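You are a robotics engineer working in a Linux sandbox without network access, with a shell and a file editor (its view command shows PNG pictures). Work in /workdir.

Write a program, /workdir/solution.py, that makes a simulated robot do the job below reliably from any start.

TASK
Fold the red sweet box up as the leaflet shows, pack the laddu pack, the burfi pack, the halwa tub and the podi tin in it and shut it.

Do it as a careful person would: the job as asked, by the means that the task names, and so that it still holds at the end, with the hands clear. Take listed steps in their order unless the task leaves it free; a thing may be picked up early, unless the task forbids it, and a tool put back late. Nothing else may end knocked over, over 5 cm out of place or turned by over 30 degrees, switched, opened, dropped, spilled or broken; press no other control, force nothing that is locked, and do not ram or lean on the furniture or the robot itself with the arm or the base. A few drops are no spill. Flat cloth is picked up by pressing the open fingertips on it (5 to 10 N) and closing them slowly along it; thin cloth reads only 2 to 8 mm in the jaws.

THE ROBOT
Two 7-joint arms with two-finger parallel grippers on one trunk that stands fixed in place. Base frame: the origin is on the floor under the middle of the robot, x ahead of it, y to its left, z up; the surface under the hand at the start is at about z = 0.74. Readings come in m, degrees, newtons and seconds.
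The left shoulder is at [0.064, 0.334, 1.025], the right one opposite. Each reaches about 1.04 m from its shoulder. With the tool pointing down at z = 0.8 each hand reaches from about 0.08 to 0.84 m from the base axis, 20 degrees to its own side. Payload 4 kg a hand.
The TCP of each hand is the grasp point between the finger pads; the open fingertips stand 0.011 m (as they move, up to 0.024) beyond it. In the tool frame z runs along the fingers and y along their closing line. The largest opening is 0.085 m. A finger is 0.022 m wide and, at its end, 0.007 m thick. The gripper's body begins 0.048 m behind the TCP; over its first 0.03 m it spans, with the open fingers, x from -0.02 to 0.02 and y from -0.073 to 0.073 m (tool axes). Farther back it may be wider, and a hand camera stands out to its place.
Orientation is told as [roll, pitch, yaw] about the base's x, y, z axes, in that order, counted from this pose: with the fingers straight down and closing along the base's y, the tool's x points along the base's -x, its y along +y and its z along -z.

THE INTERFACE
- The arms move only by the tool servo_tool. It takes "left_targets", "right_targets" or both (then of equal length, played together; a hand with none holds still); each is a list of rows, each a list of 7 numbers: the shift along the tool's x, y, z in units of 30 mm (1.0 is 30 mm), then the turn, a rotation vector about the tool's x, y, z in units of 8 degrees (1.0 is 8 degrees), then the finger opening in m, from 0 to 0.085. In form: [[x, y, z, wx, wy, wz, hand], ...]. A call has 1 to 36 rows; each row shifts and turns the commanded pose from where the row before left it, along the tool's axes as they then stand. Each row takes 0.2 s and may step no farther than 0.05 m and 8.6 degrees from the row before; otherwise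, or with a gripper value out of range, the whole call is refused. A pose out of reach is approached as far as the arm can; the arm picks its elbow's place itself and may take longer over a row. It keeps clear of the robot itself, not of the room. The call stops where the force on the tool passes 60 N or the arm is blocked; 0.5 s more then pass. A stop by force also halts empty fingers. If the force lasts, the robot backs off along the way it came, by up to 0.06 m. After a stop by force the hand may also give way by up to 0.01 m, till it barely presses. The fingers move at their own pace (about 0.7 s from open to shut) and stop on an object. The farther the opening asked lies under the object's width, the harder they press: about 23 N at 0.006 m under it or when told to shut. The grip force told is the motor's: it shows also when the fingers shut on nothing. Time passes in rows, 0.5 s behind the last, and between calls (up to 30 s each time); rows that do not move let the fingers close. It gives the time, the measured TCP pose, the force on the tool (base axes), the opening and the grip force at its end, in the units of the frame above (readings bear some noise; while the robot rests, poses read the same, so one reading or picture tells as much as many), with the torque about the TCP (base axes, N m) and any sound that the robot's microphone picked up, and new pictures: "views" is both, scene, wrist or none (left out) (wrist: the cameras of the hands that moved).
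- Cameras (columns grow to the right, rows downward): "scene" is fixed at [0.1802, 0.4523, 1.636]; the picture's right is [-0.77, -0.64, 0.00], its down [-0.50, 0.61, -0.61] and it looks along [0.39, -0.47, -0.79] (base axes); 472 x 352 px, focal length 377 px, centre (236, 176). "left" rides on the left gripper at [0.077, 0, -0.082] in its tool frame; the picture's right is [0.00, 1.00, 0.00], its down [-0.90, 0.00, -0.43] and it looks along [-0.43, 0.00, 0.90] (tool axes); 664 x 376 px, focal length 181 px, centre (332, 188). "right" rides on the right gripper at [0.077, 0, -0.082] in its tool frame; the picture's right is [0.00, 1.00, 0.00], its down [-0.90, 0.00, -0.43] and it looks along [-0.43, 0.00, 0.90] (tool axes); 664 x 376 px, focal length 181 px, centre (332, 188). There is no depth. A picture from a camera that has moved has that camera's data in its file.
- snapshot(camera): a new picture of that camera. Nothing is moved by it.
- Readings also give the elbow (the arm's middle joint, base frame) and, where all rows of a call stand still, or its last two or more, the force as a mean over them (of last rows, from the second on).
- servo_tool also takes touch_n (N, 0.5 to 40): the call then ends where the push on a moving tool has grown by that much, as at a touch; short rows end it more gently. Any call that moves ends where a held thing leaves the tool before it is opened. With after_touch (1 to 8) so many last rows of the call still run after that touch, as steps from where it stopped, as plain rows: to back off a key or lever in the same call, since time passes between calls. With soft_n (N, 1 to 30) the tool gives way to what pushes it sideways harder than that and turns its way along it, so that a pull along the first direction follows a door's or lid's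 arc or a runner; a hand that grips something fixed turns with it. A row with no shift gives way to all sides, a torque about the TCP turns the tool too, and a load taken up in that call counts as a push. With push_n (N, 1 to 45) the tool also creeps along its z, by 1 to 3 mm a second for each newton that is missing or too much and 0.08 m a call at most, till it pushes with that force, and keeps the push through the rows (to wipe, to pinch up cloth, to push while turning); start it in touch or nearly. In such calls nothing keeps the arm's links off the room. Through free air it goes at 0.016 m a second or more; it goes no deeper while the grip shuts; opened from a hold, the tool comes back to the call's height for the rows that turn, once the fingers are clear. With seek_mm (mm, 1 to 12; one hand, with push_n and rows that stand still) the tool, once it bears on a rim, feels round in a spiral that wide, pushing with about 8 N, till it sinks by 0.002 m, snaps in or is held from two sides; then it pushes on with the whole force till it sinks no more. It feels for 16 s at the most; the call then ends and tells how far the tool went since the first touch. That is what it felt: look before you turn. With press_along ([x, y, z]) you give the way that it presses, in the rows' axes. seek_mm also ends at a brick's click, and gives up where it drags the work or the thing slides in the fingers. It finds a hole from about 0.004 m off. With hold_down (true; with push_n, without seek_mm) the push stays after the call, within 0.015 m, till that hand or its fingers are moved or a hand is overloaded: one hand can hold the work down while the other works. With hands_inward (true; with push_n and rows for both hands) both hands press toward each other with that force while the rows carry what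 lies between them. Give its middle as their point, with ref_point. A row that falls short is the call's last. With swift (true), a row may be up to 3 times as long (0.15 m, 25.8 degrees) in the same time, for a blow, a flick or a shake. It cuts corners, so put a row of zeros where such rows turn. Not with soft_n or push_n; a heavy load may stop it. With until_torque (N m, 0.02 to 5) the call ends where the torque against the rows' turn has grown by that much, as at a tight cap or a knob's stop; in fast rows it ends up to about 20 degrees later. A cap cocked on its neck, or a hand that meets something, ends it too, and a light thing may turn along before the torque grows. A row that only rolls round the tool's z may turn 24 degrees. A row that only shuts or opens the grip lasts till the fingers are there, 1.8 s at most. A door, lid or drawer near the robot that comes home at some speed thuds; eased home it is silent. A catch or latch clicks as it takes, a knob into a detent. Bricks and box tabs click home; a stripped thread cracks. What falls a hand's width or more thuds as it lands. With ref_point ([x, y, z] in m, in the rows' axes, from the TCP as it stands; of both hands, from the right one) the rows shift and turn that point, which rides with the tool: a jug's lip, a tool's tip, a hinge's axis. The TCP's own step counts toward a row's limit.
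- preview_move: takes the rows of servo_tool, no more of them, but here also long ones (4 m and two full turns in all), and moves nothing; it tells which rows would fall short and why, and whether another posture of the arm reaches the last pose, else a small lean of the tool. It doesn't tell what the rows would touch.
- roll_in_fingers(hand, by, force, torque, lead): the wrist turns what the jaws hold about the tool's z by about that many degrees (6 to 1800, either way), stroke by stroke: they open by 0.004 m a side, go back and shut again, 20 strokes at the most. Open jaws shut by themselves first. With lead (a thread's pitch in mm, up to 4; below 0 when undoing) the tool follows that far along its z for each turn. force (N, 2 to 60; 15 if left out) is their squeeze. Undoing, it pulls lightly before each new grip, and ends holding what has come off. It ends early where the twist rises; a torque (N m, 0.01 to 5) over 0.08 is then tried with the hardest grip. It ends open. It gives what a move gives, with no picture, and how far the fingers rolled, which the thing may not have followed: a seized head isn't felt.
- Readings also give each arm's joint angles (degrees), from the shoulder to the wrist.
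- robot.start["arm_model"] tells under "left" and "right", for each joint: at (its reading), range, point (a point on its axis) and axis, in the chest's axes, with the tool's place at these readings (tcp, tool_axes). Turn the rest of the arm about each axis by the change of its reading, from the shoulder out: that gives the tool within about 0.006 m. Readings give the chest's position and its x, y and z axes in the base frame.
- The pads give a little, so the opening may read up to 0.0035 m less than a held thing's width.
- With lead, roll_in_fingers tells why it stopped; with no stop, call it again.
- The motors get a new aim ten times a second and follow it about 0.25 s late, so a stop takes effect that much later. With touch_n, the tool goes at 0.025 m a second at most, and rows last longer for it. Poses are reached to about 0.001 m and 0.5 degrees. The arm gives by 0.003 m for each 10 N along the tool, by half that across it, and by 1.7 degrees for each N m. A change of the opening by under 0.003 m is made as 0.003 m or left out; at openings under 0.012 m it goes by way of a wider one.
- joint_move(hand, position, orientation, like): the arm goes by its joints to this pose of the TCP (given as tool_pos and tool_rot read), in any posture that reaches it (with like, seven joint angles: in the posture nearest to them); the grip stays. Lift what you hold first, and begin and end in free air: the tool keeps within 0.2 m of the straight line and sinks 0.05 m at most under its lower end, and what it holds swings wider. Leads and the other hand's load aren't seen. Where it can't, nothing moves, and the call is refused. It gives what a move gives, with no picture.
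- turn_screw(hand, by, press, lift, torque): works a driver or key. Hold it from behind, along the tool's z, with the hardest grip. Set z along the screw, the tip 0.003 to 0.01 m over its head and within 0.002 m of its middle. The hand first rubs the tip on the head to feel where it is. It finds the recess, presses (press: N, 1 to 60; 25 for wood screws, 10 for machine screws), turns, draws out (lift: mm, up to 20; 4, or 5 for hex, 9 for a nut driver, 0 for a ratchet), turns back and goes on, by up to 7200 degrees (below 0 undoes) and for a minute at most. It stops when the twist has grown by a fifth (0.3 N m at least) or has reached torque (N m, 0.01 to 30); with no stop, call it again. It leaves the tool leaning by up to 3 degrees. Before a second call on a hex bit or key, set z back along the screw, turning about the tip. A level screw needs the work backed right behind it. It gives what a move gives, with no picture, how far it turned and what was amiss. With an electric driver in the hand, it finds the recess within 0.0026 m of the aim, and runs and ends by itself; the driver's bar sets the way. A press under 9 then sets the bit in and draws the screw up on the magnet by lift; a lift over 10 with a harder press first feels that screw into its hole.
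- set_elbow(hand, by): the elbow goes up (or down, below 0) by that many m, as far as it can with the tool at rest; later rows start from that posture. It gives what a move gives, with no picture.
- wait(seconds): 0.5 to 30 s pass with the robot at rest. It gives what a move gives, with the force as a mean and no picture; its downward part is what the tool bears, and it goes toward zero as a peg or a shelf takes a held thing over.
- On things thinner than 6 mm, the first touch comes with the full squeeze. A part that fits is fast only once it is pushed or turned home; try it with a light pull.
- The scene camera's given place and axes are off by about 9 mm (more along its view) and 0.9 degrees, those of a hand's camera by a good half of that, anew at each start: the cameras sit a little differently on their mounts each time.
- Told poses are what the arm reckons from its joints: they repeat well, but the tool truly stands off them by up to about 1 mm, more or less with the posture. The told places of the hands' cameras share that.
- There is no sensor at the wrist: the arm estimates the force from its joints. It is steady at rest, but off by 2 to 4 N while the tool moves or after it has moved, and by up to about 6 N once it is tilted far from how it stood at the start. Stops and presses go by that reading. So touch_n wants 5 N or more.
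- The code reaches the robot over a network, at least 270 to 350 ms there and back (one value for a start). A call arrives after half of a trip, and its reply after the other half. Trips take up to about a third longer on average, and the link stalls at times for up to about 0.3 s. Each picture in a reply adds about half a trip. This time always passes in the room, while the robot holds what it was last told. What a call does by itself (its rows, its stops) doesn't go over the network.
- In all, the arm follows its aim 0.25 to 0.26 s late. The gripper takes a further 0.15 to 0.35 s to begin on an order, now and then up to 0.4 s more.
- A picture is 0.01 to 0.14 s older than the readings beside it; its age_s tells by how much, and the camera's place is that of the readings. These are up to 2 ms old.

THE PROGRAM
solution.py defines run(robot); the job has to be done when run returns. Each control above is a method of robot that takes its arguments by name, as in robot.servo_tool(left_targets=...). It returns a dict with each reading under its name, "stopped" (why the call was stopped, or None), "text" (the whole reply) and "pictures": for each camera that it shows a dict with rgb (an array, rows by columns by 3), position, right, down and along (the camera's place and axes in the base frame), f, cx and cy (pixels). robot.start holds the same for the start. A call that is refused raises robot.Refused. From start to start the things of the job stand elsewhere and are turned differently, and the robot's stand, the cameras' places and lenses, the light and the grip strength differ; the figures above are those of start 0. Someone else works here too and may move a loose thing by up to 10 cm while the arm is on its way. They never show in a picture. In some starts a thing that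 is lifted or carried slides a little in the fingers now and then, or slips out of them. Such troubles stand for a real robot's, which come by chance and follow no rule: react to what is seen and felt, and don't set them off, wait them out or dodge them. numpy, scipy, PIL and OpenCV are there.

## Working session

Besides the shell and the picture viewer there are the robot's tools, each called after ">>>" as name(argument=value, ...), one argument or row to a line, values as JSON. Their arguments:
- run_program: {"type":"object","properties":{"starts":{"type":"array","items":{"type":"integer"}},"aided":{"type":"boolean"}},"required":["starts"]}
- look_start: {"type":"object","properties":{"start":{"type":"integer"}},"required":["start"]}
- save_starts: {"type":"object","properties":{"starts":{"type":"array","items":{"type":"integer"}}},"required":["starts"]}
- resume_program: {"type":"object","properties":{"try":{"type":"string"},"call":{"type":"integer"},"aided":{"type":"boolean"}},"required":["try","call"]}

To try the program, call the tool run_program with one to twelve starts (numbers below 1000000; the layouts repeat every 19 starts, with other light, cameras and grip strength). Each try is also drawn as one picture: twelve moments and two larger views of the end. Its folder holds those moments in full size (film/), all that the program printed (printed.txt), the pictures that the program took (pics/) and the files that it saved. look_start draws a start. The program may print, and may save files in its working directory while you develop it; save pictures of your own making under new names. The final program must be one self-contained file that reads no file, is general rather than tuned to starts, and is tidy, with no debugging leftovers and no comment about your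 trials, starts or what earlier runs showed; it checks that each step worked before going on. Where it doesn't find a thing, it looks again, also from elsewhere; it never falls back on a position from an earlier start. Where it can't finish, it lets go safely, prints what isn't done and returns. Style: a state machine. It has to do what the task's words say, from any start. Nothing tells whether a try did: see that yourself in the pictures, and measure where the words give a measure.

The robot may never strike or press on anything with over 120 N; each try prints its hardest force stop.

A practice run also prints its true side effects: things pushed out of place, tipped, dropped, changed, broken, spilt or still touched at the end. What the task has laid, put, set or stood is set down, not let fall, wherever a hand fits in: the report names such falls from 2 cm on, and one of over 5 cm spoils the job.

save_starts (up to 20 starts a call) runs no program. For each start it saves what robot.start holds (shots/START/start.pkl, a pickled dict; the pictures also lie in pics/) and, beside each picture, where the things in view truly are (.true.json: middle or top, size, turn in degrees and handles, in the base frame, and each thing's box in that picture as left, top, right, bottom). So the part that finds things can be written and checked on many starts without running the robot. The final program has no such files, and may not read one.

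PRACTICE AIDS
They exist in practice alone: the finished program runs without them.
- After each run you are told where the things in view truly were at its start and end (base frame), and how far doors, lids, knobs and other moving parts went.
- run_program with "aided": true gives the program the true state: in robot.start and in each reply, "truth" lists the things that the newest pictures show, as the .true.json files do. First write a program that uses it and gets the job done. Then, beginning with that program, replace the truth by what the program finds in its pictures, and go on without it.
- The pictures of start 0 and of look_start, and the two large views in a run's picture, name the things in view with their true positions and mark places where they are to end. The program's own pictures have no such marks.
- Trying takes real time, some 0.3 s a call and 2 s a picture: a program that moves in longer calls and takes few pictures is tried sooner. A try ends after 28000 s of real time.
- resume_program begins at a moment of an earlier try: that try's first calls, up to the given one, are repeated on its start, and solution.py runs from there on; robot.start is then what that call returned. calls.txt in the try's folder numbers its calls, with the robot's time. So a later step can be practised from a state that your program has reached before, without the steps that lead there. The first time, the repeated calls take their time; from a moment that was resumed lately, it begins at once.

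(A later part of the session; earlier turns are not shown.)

```bash
cd /workdir; ls runs | tail -30; wc -l src/*.py; cat src/mk.sh
```

```text
058_start55
058_start6
059_start100
059_start101
059_start102
059_start103
059_start104
059_start105
059_start106
059_start107
059_start108
059_start109
059_start110
059_start111
060_start112
060_start113
060_start114
060_start115
060_start116
060_start117
060_start118
060_start119
060_start120
060_start121
061_start100
061_start102
061_start108
061_start109
061_start111
061_start121
  296 src/core.py
  174 src/dev.py
   11 src/ed.py
  815 src/job.py
   52 src/model.py
  390 src/sight.py
 1738 total
#!/bin/bash
# mk.sh 'python lines' -> dev solution; mk.sh final -> plain
cd /workdir/src
if [ "$1" = final ]; then cat core.py model.py sight.py job.py > ../solution.py; else (cat core.py model.py sight.py job.py dev.py; echo "$1") > ../solution.py; fi
python3 -m py_compile ../solution.py && wc -l ../solution.py
```

```bash
cd /workdir; cat src/job.py
```

```text
# ---------------------------------------------------------------- the job
ALOFT = 240.0
OTHER = {"left": "right", "right": "left"}
# A step of the leaflet: what it is called, its act, whether it is done, where the box must lie for it,
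# the angles that its creases may show after it, and whether it may wait for the others when it keeps failing.
Step = namedtuple("Step", "name act done site guesses may_wait", defaults=((), False))


def combinations(ranges):
    return [dict(zip(ranges, map(float, values))) for values in itertools.product(*ranges.values())]


def finger_extent(attitude, normal):
    """How far the closed fingertips extend along a normal."""
    return np.abs(normal @ attitude_matrix(attitude))[:2] @ (11, 8)


class Job:
    """A state machine: the first step that the pictures do not show done is the next, with the box at its site."""

    TRIES, MOVES = 6, 20

    def __init__(self, robot):
        self.robot, self.arms = robot, Arms(robot)
        self.cameras = {hand: Camera() for hand in HANDS}
        self.box = Box(x=430.0, y=150.0)
        self.sites = {}
        self.layout = None
        self.sweets = {}
        self.laid, self.packed = set(), set()
        self.clicks_before = {}
        self.steps = self.plan()

    def plan(self):
        def bent(least):
            return lambda: all(self.box[name] >= angle for name, angle in least.items())

        def ears(hand):
            return Step(f"fold the {hand} ears in", partial(self.fold_ears, hand),
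                        lambda: not self.open_ears(hand), "open")

        def side(hand, site):
            shapes = [(0, 0, 0), (0, 4, 16), (20, 10, 30), (45, 12, 60), (55, 35, 75), (70, 55, 90), (90, 93, 87)]
            names = [f"{hand} {part}" for part in ("outer", "top", "inner")]
            return Step(f"roll the {hand} wall over and latch it", partial(self.fold_side, hand),
                        lambda: self.box.latched(hand) and self.has_clicked(hand), site,
                        [dict(zip(names, shape)) for shape in shapes])

        def wing(hand):
            return Step(f"fold the {hand} wing in", partial(self.fold_wing, hand), bent({f"{hand} wing": 85}),
                        "near", combinations({f"{hand} wing": range(0, 130, 6)}))

        back = combinations({"back": range(0, 100, 8), "lid": range(-18, 70, 8)})
        return [
            Step("raise the lid", self.raise_lid, bent({"lid": 20}), "first", combinations({"lid": range(0, 70, 5)})),
            Step("start the front crease", self.start_front, bent({"front": 15}), "first",
                 combinations({"front": range(0, 50, 12), "back": (0, 10, 20), "lid": range(5, 70, 10)})),
            Step("lift the back wall", self.lift_back, bent({"back": 22}), "first", back),
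            Step("stand the back wall up", self.crease_back, bent({"back": 68}), "back", back),
            Step("stand the front wall up", self.fold_front, bent({"front": 68}), "open",
                 combinations({"front": range(0, 110, 6)})),
            ears("right"), ears("left"), side("right", "open"), side("left", "far"), wing("right"), wing("left"),
            Step("fold the tuck flap", self.fold_tuck, bent({"tuck": 50}), "near"),
            *(Step(f"pack the {sweet.name}", partial(self.pack, sweet), lambda sweet=sweet: sweet in self.packed, "near",
                   may_wait=True) for sweet in SWEETS),
            Step("shut the lid", self.shut, bent({"lid": 83}), "near",
                 combinations({"lid": (-14, 0, 15, 30, 45, 60, 70, 80, 91), "tuck": (TUCK_AT_REST, 89)})),
        ]

    def run(self):
        left, tries, moves = list(self.steps), Counter(), Counter()
        try:
            self.survey()
            while left:
                step = left[0]
                if step.done():
                    left.pop(0)
                elif tries[step.name] >= self.TRIES or moves[step.name] >= self.MOVES:
                    raise Setback(f"could not {step.name}")
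                elif self.misplaced(self.sites[step.site], slack=max(0, moves[step.name] - 6)):
                    moves[step.name] += 1
                    self.attempt("move the box", partial(self.move_box, self.sites[step.site]), [])
                else:
                    tries[step.name] += 1
                    self.attempt(step.name, step.act, step.guesses)
                    if step.may_wait and tries[step.name] > 1:
                        left.insert(-1, left.pop(0))
            print("The box is folded, packed and shut.")
        except (Setback, self.robot.Refused) as trouble:
            self.let_go()
            print(f"Giving up: {trouble}. Not done: {', '.join(step.name for step in left)}.")

    def attempt(self, name, act, guesses):
        """Tries an act, clears the hands and looks at what has come of it."""
        try:
            act()
        except (Setback, self.robot.Refused) as trouble:
            print(f"Setback in '{name}': {trouble}.")
        self.let_go()
        self.inspect(guesses)

    # ------------------------------------------------------------ looking
    def views(self, hands=HANDS):
        arms = self.arms
        hulls = [hull for hand in HANDS for hull in gripper_hulls(*arms.pose(hand), arms.gap(hand))]
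        return [View(self.robot.snapshot(camera=hand)["pictures"][hand], self.cameras[hand], hulls) for hand in hands]

    def views_around(self, x=440.0):
        """Pictures of the whole work place from three sides."""
        views = []
        for left, right in (((20, -10, 0), (90, 0, -10)), ((170, 10, 0), (200, 10, 0)), ((270, 0, 10), (350, -10, 0))):
            self.arms.travel("left", Way(vec(x, 230, TABLE + 270), vec(*left), 0.0))
            self.arms.travel("right", Way(vec(x, -110, TABLE + 270), vec(*right), 0.0))
            views += self.views()
        return views

    def survey(self):
        """Finds the blank, the sweets and the free table, and calibrates the hands' cameras on the blank."""
        for x in (440.0, 390.0, 490.0):
            views = self.views_around(x)
            box = self.box.search(views, 260, 180)
            for _ in range(2):
                box, fits = box.fit(views, cameras=list(self.cameras.values()))
            found = {sweet: find_sweet(views, sweet, vec(460, -220, TABLE + TRAY), 280) for sweet in SWEETS}
            self.sweets = {sweet: frame for sweet, frame in found.items() if frame}
            if fits.sum() > 0.7 * max(len(fits), 60) and len(self.sweets) > 2:
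                break
        else:
            raise Setback("the blank or the sweets are not to be seen")
        self.box = box
        self.layout = layout = Layout(views, box, self.sweets.values())
        open_x, open_y = max(460, layout.edge + 145), max(120, layout.tray + 255)
        near_y = max(90, layout.tray + 130)
        far_x = min(465 + 0.5 * near_y, layout.limit(near_y - 130, near_y + 200) - 80)
        first = vec(max(325, layout.edge + 108), max(245, open_y))
        self.sites = {"first": first, "back": np.minimum(first, (max(410, layout.edge + 70), np.inf)),
                      "open": vec(open_x, open_y), "far": vec(far_x, near_y), "near": vec(440, near_y)}

    def measure(self, views, guesses=None, shift=130):
        """Fits the box to the views, also if it has been moved by up to this shift. Tells whether it was found.

        With guesses, the creases that have been bent and are not locked are fitted too.
        """
        box, locked = self.box, self.box.locked()
        for _ in range(2):
            creases = []
            if guesses is not None:
                box = box.likeliest(views, guesses)
                creases = [name for name in PANELS if "ear" not in name and name not in locked
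                           and (box[name] > 0 or box["back"] > 0 and name in ("lid", "tuck"))]
            fitted, fits = box.fit(views, creases)
            if fits.sum() > 0.52 * max(len(fits), 15 if guesses is None else 60):
                self.box = fitted.but(fitted.locked())
                return True
            box = box.search(views, shift, 40)
        return False

    def views_over_box(self):
        """Pictures of the box from behind, if its walls stand, from the left, and last from ahead and above."""
        arms, views, x, y = self.arms, [], self.box["x"], self.box["y"]
        ahead = Way(vec(min(520, x + 20), min(215, y - 30), TABLE + ALOFT), vec(355, -15, -15), 0.0)
        self.stand_back("left")
        if self.box["front"] > 50:
            arms.travel("right", Way(vec(min(570, x + 110), min(130, y - 105), TABLE + ALOFT), vec(270, -5, -8), 0.0))
            views = self.views(["right"])
            arms.reach("right", ahead)
        arms.travel("right", ahead)
        return views + self.views()

    def inspect(self, guesses):
        """Looks the box over, from elsewhere if it is not found, and once more if it was not where expected."""
        for _ in range(2):
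            expected, views = self.box.frame.origin, self.views_over_box()
            if not self.measure(views, guesses) and not self.measure(self.views_around(), guesses, 260):
                raise Setback("the box is not to be seen")
            if np.linalg.norm(self.box.frame.origin - expected) < 50:
                break
        for hand in HANDS:
            if self.box["front"] > 50 and self.box[f"{hand} outer"] < 30:
                ears = f"{hand} front ear", f"{hand} back ear"
                self.box = self.box.but({name: self.box.trace_ear(views, name) for name in ears})
        if self.box.latched("left") and self.box["lid"] < 10:
            self.count_packed(views[-1:])

    def count_packed(self, views):
        """A sweet is packed if it has been laid in the box and is seen there."""
        inside = {sweet: frame for sweet in SWEETS
                  if (frame := find_sweet(views, sweet, self.box.frame.to_base(Z * CARD), 70)) and self.box.holds(frame.origin)}
        self.sweets.update(inside)
        self.packed = self.laid & set(inside)

    def check_unmoved(self):
        """Where its outline fits poorly, the box is taken to lie at the place that suits the pictures best."""
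        before, views = self.box, self.views()
        now = self.box if self.measure(views) else before.search(views, 130, 40).fit(views)[0]
        if np.linalg.norm(now.frame.to_base(Y * 100) - before.frame.to_base(Y * 100)) > 8:
            raise Setback("the box has been moved")

    # ------------------------------------------------------------ common motions
    def way(self, *args, **options):
        return self.box.frame.way(*args, **options)

    def local(self, hand, spot=(0, 0)):
        return self.box.frame.to_local(self.arms.tip(hand, spot))

    def offset(self, hand, offset, speed=None):
        return self.arms.shift(hand, self.box.frame.axes @ vec(*offset), speed)

    def withdraw(self, hand, height=ALOFT):
        """Lets go of any card and lifts the hand straight up."""
        arms = self.arms
        if arms.gap(hand) > max(1.5, arms.aim[hand].opening + 1):
            arms.grip(hand, min(OPEN, arms.gap(hand) + 16))
        rise = TABLE + height - arms.aim[hand].tip[2]
        if rise > 30:
            arms.reach(hand, arms.shift(hand, Z * 25, 12), arms.shift(hand, Z * rise))

    def let_go(self):
        for hand in sorted(HANDS, key=lambda hand: -self.arms.tip(hand)[2]):
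            for _ in range(2):
                with contextlib.suppress(Setback, self.robot.Refused):
                    self.withdraw(hand)
                    break

    def stand_back(self, hand, beyond=None):
        """Takes a hand up to its own side of the box, or of a further y, from where it overlooks the box."""
        side = SIDE[hand]
        y = side * max(side * self.box["y"], -np.inf if beyond is None else side * beyond) + side * 165
        self.arms.travel(hand, Way(vec(max(430, self.box["x"]), y, TABLE + ALOFT), vec(180 + 90 * side, 0, 3 * side), 0.0))

    def hover(self, hand, point, attitude, opening=0.0, spot=(0, 0)):
        """Comes down from aloft onto a point in free air."""
        self.arms.travel(hand, self.way((*point[:2], ALOFT), attitude, opening, spot=spot))
        self.arms.reach(hand, self.way(point, attitude, spot=spot))

    def alight(self, hand, point, attitude, opening=0.0):
        """Sets the fingertips down on a point of the box."""
        self.hover(hand, (*point[:2], 75), attitude, opening)
        if not self.arms.feel(hand, self.way(vec(*point) - Z * 12), 21, 7) or self.local(hand)[2] > point[2] + 9:
            raise Setback("the fingers did not come down on the card")

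    def hold(self, hand, point, attitude, newtons):
        """Presses on a point of the box to keep it in place while the other hand works."""
        self.alight(hand, point, attitude)
        ease = self.offset(hand, vec(*attitude[1:], 0) * newtons * 0.006 * (point[2] < 10), 2)
        self.arms.press(hand, newtons, *pause(3), ease, *pause(2), hold_down=True)
        self.check_unmoved()

    def hold_base(self, hand):
        side = SIDE[hand]
        self.hold(hand, (-8, side * 45, CARD), (180 + 90 * side, 0, side * 15), 30)

    def stand_at_edge(self, hand, edge, out, attitude, spot):
        """Sets a spot of the fingertips on the table just outside a flat panel's edge. Gives the edge's place at their height."""
        arms, start = self.arms, vec(*edge, 0) + vec(*out, 0) * 6
        arms.reach(hand, self.way(start + Z * 60, attitude, spot=spot))
        arms.reach(hand, self.way(start + Z * 8, attitude, spot=spot))
        arms.go(hand, self.offset(hand, -Z * 12), touch_n=5)
        start[2] = min(self.local(hand, spot)[2], 0.0) + 0.3
        arms.reach(hand, self.way(start, attitude, spot=spot))
        return vec(*edge, start[2])

    def point_of(self, panel, point, angles=None):
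        """Where a point of the flat blank now is in the box's frame, and the normal of its panel."""
        axes, shift = placements({**self.box.values, **(angles or {})})[panel]
        return axes @ vec(*point) + shift, axes[:, 2]

    # ------------------------------------------------------------ moving the box
    def misplaced(self, site, slack):
        return np.linalg.norm(self.box.frame.origin[:2] - site) > 17 + 2 * slack or abs(self.box["yaw"]) > 7 + slack

    def move_box(self, site):
        """One stroke toward the site. A blank that lies askew is first turned where there is room."""
        frame = self.box.frame
        centre = frame.to_base(X * 50)[:2]
        room = vec(min(centre[0], self.layout.limit(centre[1] - 200, centre[1] + 250) - 270),
                   max(centre[1], self.layout.tray + 270))
        if self.box.latched("right"):
            self.carry(Frame(*site, TABLE, 0))
        elif abs(frame.yaw) > 15 and np.linalg.norm(room - centre) > 25:
            self.slide(room - centre)
        elif abs(frame.yaw) > 15 or abs(frame.yaw) > 7 and np.linalg.norm(site - frame.origin[:2]) < 40:
            self.swivel(np.clip(-frame.yaw, -45, 45))
< truncated lines 286-548 >
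...ox.but(lying).agreement(views) > self.box.but(rolled).agreement(views):
            raise Setback("the wall did not come up")
        arms.go(hand, behind(62, 77, 55, -12, 0, 4), *pause(4), behind(54, 64, 55, -18, 8), behind(52, 50, 55, -28, 20), STILL)

    def latch_side(self, hand):
        """Pinches the doubled wall and presses on its top with the palm till the tabs click."""
        arms, side, helper = self.arms, SIDE[hand], OTHER[hand]
        walls_loose, clicks = not self.box.latched(helper), arms.clicks

        def span(inner, z, opening=None):
            opening = 100 - inner if opening is None else opening
            return self.way((34, side * (inner + 100) / 2, z), (180, -46, 0), opening, 4, (-11, 0))

        def pinch(opening):
            """Closes low down and lifts a little, since the tabs rub on the base on their way to the slots."""
            arms.go(hand, span(100 - opening, 11), *pause(4), span(90, 12, 0.0), *pause(3), span(90, 17, 0.0), *pause(3))

        arms.go(hand, span(60, 46), *pause(2), span(63, 38), STILL)
        if walls_loose:
            self.pull_walls_upright(helper)
        arms.go(hand, span(65, 32))
        pinch(28)
        if walls_loose:
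            self.withdraw(helper, 150)
        for cycle in range(9):
            if not 7 < arms.gap(hand) < 30:
                raise Setback("the doubled wall is not between the fingers")
            if arms.gap(hand) > 10.8 or cycle % 3 == 2:
                pinch(arms.gap(hand) + 4)
            arms.resync(hand)
            arms.press(hand, 40, *pause(8))
            loose = arms.gap(hand) + 3.3
            with contextlib.suppress(Setback):
                arms.go(hand, arms.shift(hand, -Z * 8)._replace(opening=loose), *pause(4))
            if arms.clicks > clicks:
                break
            arms.go(hand, Way(opening=0.0), *pause(3), arms.shift(hand, Z * 8))
        arms.go(hand, arms.shift(hand, Z * 12)._replace(opening=loose + 1.5), Way(opening=loose + 13.5), *pause(3))

    def pull_walls_upright(self, hand):
        """Draws the front and back walls in by closing the jaws on the ears at the far end."""
        side = SIDE[hand]
        self.withdraw(hand, 90)
        self.arms.reach(hand, self.way((0, side * 98, 90), (180 + 90 * side, 0, 0), OPEN), self.way((0, side * 98, 68)))
        self.arms.go(hand, self.way((0, side * 98, 48), speed=4), *pause(3),
                     *(self.way((0, side * 98, z), opening=opening)
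                       for z, opening in ((46, 80), (44, 75), (43, 70), (42, 65), (41, 60), (40, 55))), *pause(3))

    # ------------------------------------------------------------ the lid
    def fold_wing(self, hand):
        """Bends a wing far over onto the lid, which bears against the holding hand meanwhile."""
        arms, side, name = self.arms, SIDE[hand], f"{hand} wing"
        arms.travel(hand, self.way((40, side * 220, ALOFT), (180 + 90 * side, 0, side * 25), 0.0))
        self.hold(OTHER[hand], (3, side * 5, CARD), (355 if side > 0 else 330, 0, -side * 15), 30)
        rest, now = self.box["lid"], self.box[name]

        def sweep(angle):
            lid = np.interp(angle, (0, 30, 70, 100, 156), (rest, -4, -4, -9, -21))
            attitude = (180 + 90 * side, np.interp(angle, (0, 90, 140), (16, 0, -8)), side * 46)
            point, normal = self.point_of(name, (166, side * np.interp(angle, (0, 90), (119, 123)), 0),
                                          {"back": 89, "lid": lid, name: angle})
            return self.way(point - normal * finger_extent(attitude, normal), attitude, 0.0, 10)

        first = sweep(now - 30)
        arms.reach(hand, Way(first.tip + self.box.frame.axes @ vec(0, side * 50, 20), first.attitude), first)
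        angles = (-10, 0, 15, 30, 45, 60, 75, 90, 105, 120, 130, 140, 157)
        arms.go(hand, *(sweep(angle) for angle in angles if angle > now - 20), STILL)
        arms.wait(7)
        arms.go(hand, *map(sweep, (130, 110, 90, 70, 55)))
        arms.go(hand, self.offset(hand, (0, side * 70, 30)))

    def hold_wall(self):
        self.arms.travel("right", self.way((40, -110, ALOFT), (270, 0, 0), 0.0))
        self.hold("left", (-25, 102, 57), (270, 0, 18), 28)

    def fold_tuck(self):
        """Takes the tuck flap between the fingers and turns it far over its crease."""
        arms, hand = self.arms, "right"
        self.hold_wall()
        lid, tuck = self.box["lid"], self.box["tuck"]

        def at(lid, tuck, beyond=22, v=-35, opening=None, speed=10):
            point, _ = self.point_of("tuck", (228 + beyond, v, CARD / 2), {"lid": lid, "tuck": tuck})
            return self.way(point, (270, min(5, 1 - lid - tuck), 0), opening, speed)

        arms.reach(hand, at(lid, tuck, 75, -120, 50.0, None), at(lid, tuck, 70, speed=None), at(lid, tuck))
        arms.grip(hand, 0)
        self.check_flap_held(hand)
        arms.go(hand, *(at(*angles) for angles in ((-22, 15), (-30, 40), (-37, 65), (-42, 90), (-45, 115)) if angles[1] > tuck),
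                STILL, laden=True)
        arms.wait(6)
        self.check_flap_held(hand)
        self.box = self.box.but({"tuck": TUCK_AT_REST})
        arms.go(hand, at(-30, 92), at(-15, 70), Way(opening=40.0), *pause(3), at(-15, 70, 75),
                self.way((50, -40, ALOFT), (270, 0, 0)))

    def shut(self):
        """Takes the lid's corner between the open jaws, guides the tuck flap inside and presses the lid home."""
        arms, hand, v, gap = self.arms, "right", -33, 36.0
        self.hold_wall()

        def attitude(lid):
            return 270, np.interp(lid, (5, 20, 35, 50, 58, 65, 72), (4, 2, -6, -17, -23, -28, -30)), 0

        def curl(lid, tuck, opening, speed=8):
            point, normal = self.point_of("tuck", (264, v, 0), {"lid": lid, "tuck": tuck})
            thickness = 7 * (attitude_matrix(attitude(lid))[:, 1] @ normal < 0)
            return self.way(point, attitude(lid), opening, speed, (0, -opening / 2 - thickness))

        def cradle(lid, tuck):
            closing = attitude_matrix(attitude(lid))[:, 1]
            faces = [self.point_of(name, (228, v, 0), {"lid": lid, "tuck": tuck}) for name in ("lid", "tuck")]
            levels = [normal @ (point + closing * sign * gap / 2) for (point, normal), sign in zip(faces, (-1, 1))]
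            return self.way(np.linalg.solve([Y, *(normal for _, normal in faces)], [v, *levels]), attitude(lid), gap, 8)

        rest = self.box["lid"]
        home = [self.way((-36, v, z), (270, -22, 0), gap, spot=(0, gap / 2)) for z in (125, 72, 63)]
        if rest > 62:
            arms.reach(hand, home[0])
            arms.go(hand, *home[1:], touch_n=12)
        else:
            first = curl(rest, TUCK_AT_REST - 11, 60.0, 20)
            arms.reach(hand, Way(np.append(first.tip[:2], TABLE + 228), opening=60.0), first)
            curling = ((-13, 70, 60.0), (-10, 90, 55.0), (-10, 110, 50.0), (-10, 125, 42.0))
            arms.go(hand, *(curl(max(lid, rest), tuck, opening) for lid, tuck, opening in curling), *pause(3),
                    *(cradle(*row) for row in ((5, 125), (20, 122)) if row[0] > rest))
            closing = [cradle(*row) for row in ((35, 120), (50, 118), (58, 118), (65, 116), (72, 110)) if row[0] > rest]
            if arms.go(hand, *closing, *home[1:], touch_n=12):
                raise Setback("the lid is caught on its way")
        arms.press(hand, 15, *pause(14))
        arms.wait(6)

    # ------------------------------------------------------------ the sweets
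    def locate(self, sweet):
        """Looks for a sweet near where it was last seen, then farther afield, and last behind the box."""
        def views_from(x, y):
            views = []
            for attitude in ((360, -10, 0), (200, 10, 0)):
                self.arms.travel("right", Way(vec(x, y, TABLE + ALOFT), vec(*attitude), 0.0))
                views += self.views(["right"])
            return views

        last = self.sweets[sweet].origin if sweet in self.sweets else vec(460, -220, TABLE + TRAY)
        found = (find_sweet(views_from(*np.clip(last[:2], (380, -300), (540, self.box["y"] - 60))), sweet, last, 160)
                 or find_sweet(views_from(450, self.box["y"] - 200), sweet, last, 330)
                 or find_sweet(self.views_over_box()[:1], sweet, self.box.frame.origin, 200))
        if not found:
            raise Setback(f"the {sweet.name} is not to be seen")
        return found

    def plan_grasp(self, sweet, found):
        """The frame under a sweet, turned as the arm takes it best, and an opening that keeps the fingers off other things."""
        card = np.vstack([RIMS[name][0][::2] @ axes.T + shift for name, (axes, shift) in self.box.placed().items()])
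        low = np.vstack([card[card[:, 2] < TABLE + 62],
                         *(frame.to_base(sweet_rim(other)) for other, frame in self.sweets.items() if other is not sweet)])

        def play(frame):
            fingers = frame.to_base([(x, side * (sweet.length / 2 + 8), 0) for x in (-14, -7, 0, 8) for side in (1, -1)])
            return np.linalg.norm((low[:, None] - fingers)[..., :2], axis=-1).min()

        def room(way, parts):
            points = way.tip + np.array(parts) @ attitude_matrix(way.attitude).T
            return min(np.linalg.norm(card - point - Z * rise, axis=1).min() for point in points for rise in (0, 50))

        def ease(frame):
            way = frame.way(Z * (sweet.height - sweet.depth), (0, sweet.lean, 0))
            body = room(way, [(88, 0, -118), (60, 0, -185), (0, 0, -130)])
            knuckles = room(way, [(0, side * (sweet.length / 2 + 20), -58) for side in (1, -1)])
            margins = comfort("right", way), 2 * (body - 55), 5 * (knuckles - 25), 5 * (play(frame) - 5)
            return min(*margins, 50) - abs(frame.yaw - 340) / 20

        lengthwise = [(found.yaw + 90 + half - 40) % 360 + 40 for half in (0, 180)]
        inside = self.box.holds(found.origin)
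        yaws = range(300 if inside else 100, 381, 20) if sweet.length == sweet.width else lengthwise
        best = max((Frame(*found.origin, yaw) for yaw in yaws), key=ease)
        return best, min(OPEN, sweet.length + np.clip(play(best) + 2, 7, 9 if inside else 22))

    def pick(self, sweet):
        """Takes a sweet, after a look from close by in case it has been moved. Gives the frame that it was taken in."""
        arms, hand, attitude = self.arms, "right", (0, sweet.lean, 0)
        found, fresh = self.sweets.get(sweet), False
        for _ in range(4):
            if found is None:
                self.withdraw(hand)
                found, fresh = self.locate(sweet), True
            self.sweets[sweet] = found
            frame, opening = self.plan_grasp(sweet, found)
            self.withdraw(hand)
            arms.travel(hand, frame.way(Z * (ALOFT + TABLE - frame.origin[2]), attitude, opening))
            arms.reach(hand, frame.way(Z * (TABLE + 68 - frame.origin[2]), attitude))
            found = find_sweet(self.views([hand]), sweet, frame.origin, 120) or (found if fresh else None)
            if found and np.linalg.norm(found.origin - frame.origin) < 10:
                break
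        else:
            raise Setback(f"the {sweet.name} does not stay in its place")
        twist = 0 if sweet.length == sweet.width else (found.yaw - frame.yaw) % 180 - 90
        self.sweets[sweet], frame = found, Frame(*found.origin, frame.yaw + twist)
        arms.reach(hand, frame.way(Z * (TABLE + 62 - frame.origin[2]), attitude, speed=15))
        if arms.feel(hand, frame.way(Z * (sweet.height - sweet.depth), attitude), 18, 6):
            arms.go(hand, arms.shift(hand, Z * 2))
        arms.grip(hand, sweet.length - 3.0)
        if not self.holding(sweet):
            del self.sweets[sweet]
            raise Setback(f"the {sweet.name} is not between the fingers")
        return frame

    def holding(self, sweet):
        return -1.8 < self.arms.gap("right") - sweet.length < 4.5

    def bottom_way(self, sweet, u, v, z, yaw=360, speed=20):
        """The waypoint that puts a held sweet's bottom at this point of the box's frame."""
        return self.way((u, v, z + sweet.height - sweet.depth), (yaw, *(turn(Z * yaw)[:2, 0] * sweet.lean)), speed=speed)

    def carry_ways(self, sweet, frame):
        """The path from where a sweet was taken to the box's wall, and the path from there to just above its seat.

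        The hand's camera stands out far, so the hand passes the open lid the wider, the more the camera faces it.
        """
        at = partial(self.bottom_way, sweet)
        (u, v), front = sweet.seat, min(sweet.seat[0], -22)
        from_u, from_v, _ = self.box.frame.to_local(frame.origin)
        yaws = np.linspace(frame.yaw - self.box["yaw"], 360, 5)
        near, over = [at(from_u, from_v, 38, yaws[0], 10)], []
        if from_v < -125 or from_u > 59 and from_v < 0:
            lane = -180 + 80 * min(0, sind(yaws[0]))
            if from_u > -110:
                near += [at(from_u, min(from_v, lane), 38, yaws[0]), at(min(from_u, 0), min(from_v, lane), 38, yaws[0])]
            near += [*(at(-60, -230, 38, yaw) for yaw in yaws), at(-35, -155, 38)]
            over += [at(-30, -150, 70)]
        else:
            over += [at(from_u, from_v, 70, yaws[0]), *(at(min(from_u, -22), from_v, 70, yaw) for yaw in yaws)]
        return near, [*over, at(front, v, 70), at(front, v, 55, speed=10), at(u, v, 36, speed=10), at(u, v, 28, speed=10)]

    def set_down(self, sweet):
        """Lowers a held sweet straight down till it stands, and lets go of it."""
        arms, hand = self.arms, "right"
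        arms.feel(hand, Way(vec(*arms.aim[hand].tip[:2], TABLE + sweet.height - sweet.depth - 9)), 20, 5, laden=True)
        arms.go(hand, arms.shift(hand, Z * 0.5)._replace(opening=sweet.length + 5.0), *pause(3))

    def pack(self, sweet):
        """Carries a sweet low to the box, over its wall and down onto its seat.

        One that has slipped into the box is set on its seat too, or is left there if the fingers cannot take it.
        """
        arms, hand, at = self.arms, "right", partial(self.bottom_way, sweet)
        if sweet in self.sweets and self.box.holds(self.sweets[sweet].origin):
            self.laid.add(sweet)
        frame = self.pick(sweet)
        self.laid.discard(sweet)
        del self.sweets[sweet]
        try:
            arms.go(hand, *self.carry_ways(sweet, frame)[0], STILL, laden=True)
            self.check_unmoved()
            if not self.holding(sweet):
                raise Setback(f"the {sweet.name} has slipped out")
            arms.go(hand, *self.carry_ways(sweet, frame)[1], STILL, laden=True)
        except Setback:
            if self.holding(sweet):
                self.set_down(sweet)
            raise
        self.set_down(sweet)
        self.laid.add(sweet)
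        (u, v), front = sweet.seat, min(sweet.seat[0], -22)
        arms.go(hand, at(u, v, 32, speed=10), at(front, v, 55), at(front - 10, v, 90))


def run(robot):
    Job(robot).run()
```

```bash
cd /workdir; ls runs/061_start102; cat runs/061_start102/printed.txt | tail -30; echo ----; grep -h "carry check" runs/061_*/trace.txt | head -60
```

```text
calls.txt
data.pkl
film
film.png
log.txt
pics
printed.txt
solution.py
trace.txt
Setback in 'pack the burfi pack': FAULT carry burfi.
Setback in 'pack the burfi pack': the burfi pack is not between the fingers.
Setback in 'pack the burfi pack': the burfi pack is not between the fingers.
Setback in 'pack the burfi pack': the burfi pack is not between the fingers.
The box is folded, packed and shut.
wall 1781 s, calls 670
----
      carry check: before/after - true [-0.4  0.7 -0.1] [-0.1  2.1 -0.1]
      carry check: before/after - true [ 0.3  0.4 -0.2] [2.1 1.6 1.1]
      carry check: before/after - true [ 0.2  1.3 -0.1] [-0.3  2.5 -0.9]
      carry check: before/after - true [-0.6 -0.1  0.4] [-1.7  2.2 -0.8]
      carry check: before/after - true [-0.4 -0.1  0.3] [-1.2  1.4 -0.5]
      carry check: before/after - true [1.4 0.3 0.2] [ 2.3 -0.3  0.9]
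      carry check: before/after - true [1.  0.1 0. ] [ 2.3 -0.6  0.8]
      carry check: before/after - true [ 1.7  0.2 -0. ] [ 2.6 -0.1  0.6]
      carry check: before/after - true [ 1.3  0.1 -0.1] [ 2.7 -0.3  0.9]
      carry check: before/after - true [ 1.5 -0.3  0.5] [ 2.4 -1.1  1.2]
      carry check: before/after - true [ 1.4 -0.2  0.6] [2.  0.6 1.4]
      carry check: before/after - true [ 1.4 -0.2  0.4] [2.2 0.5 1.2]
      carry check: before/after - true [ 1.5 -0.   0.5] [1.9 0.7 1.3]
      carry check: before/after - true [1.6 0.1 0.6] [2.  0.5 1.3]
      carry check: before/after - true [0.4 1.5 0.5] [0.9 1.3 0.6]
      carry check: before/after - true [0.6 0.6 0.5] [0.9 0.5 0.5]
      carry check: before/after - true [0.4 0.5 0.4] [1.1 1.  0.3]
      carry check: before/after - true [0.7 1.3 0.4] [1.4 1.3 0.3]
      carry check: before/after - true [0.7 1.  0.4] [1.  0.6 0.1]
      carry check: before/after - true [-0.  -0.1  0.1] [ 2.  -0.1  1.5]
      carry check: before/after - true [-0. -1. -0.] [ 1.9 -0.7  1.3]
      carry check: before/after - true [-0.4 -0.8  0.1] [ 2.  -0.   1.5]
      carry check: before/after - true [ 0.  -0.8  0.1] [1.9 0.  1.5]
      carry check: before/after - true [ 0.4 -0.  -0.1] [ 2.  -0.1  0.7]
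      carry check: before/after - true [-0.  -0.2 -0.3] [ 1.9 -0.   0.7]
      carry check: before/after - true [ 0.5 -0.5 -0. ] [ 1.9 -0.4  0.7]
      carry check: before/after - true [ 0.1 -0.4 -0.1] [ 2.  -0.3  0.9]
```

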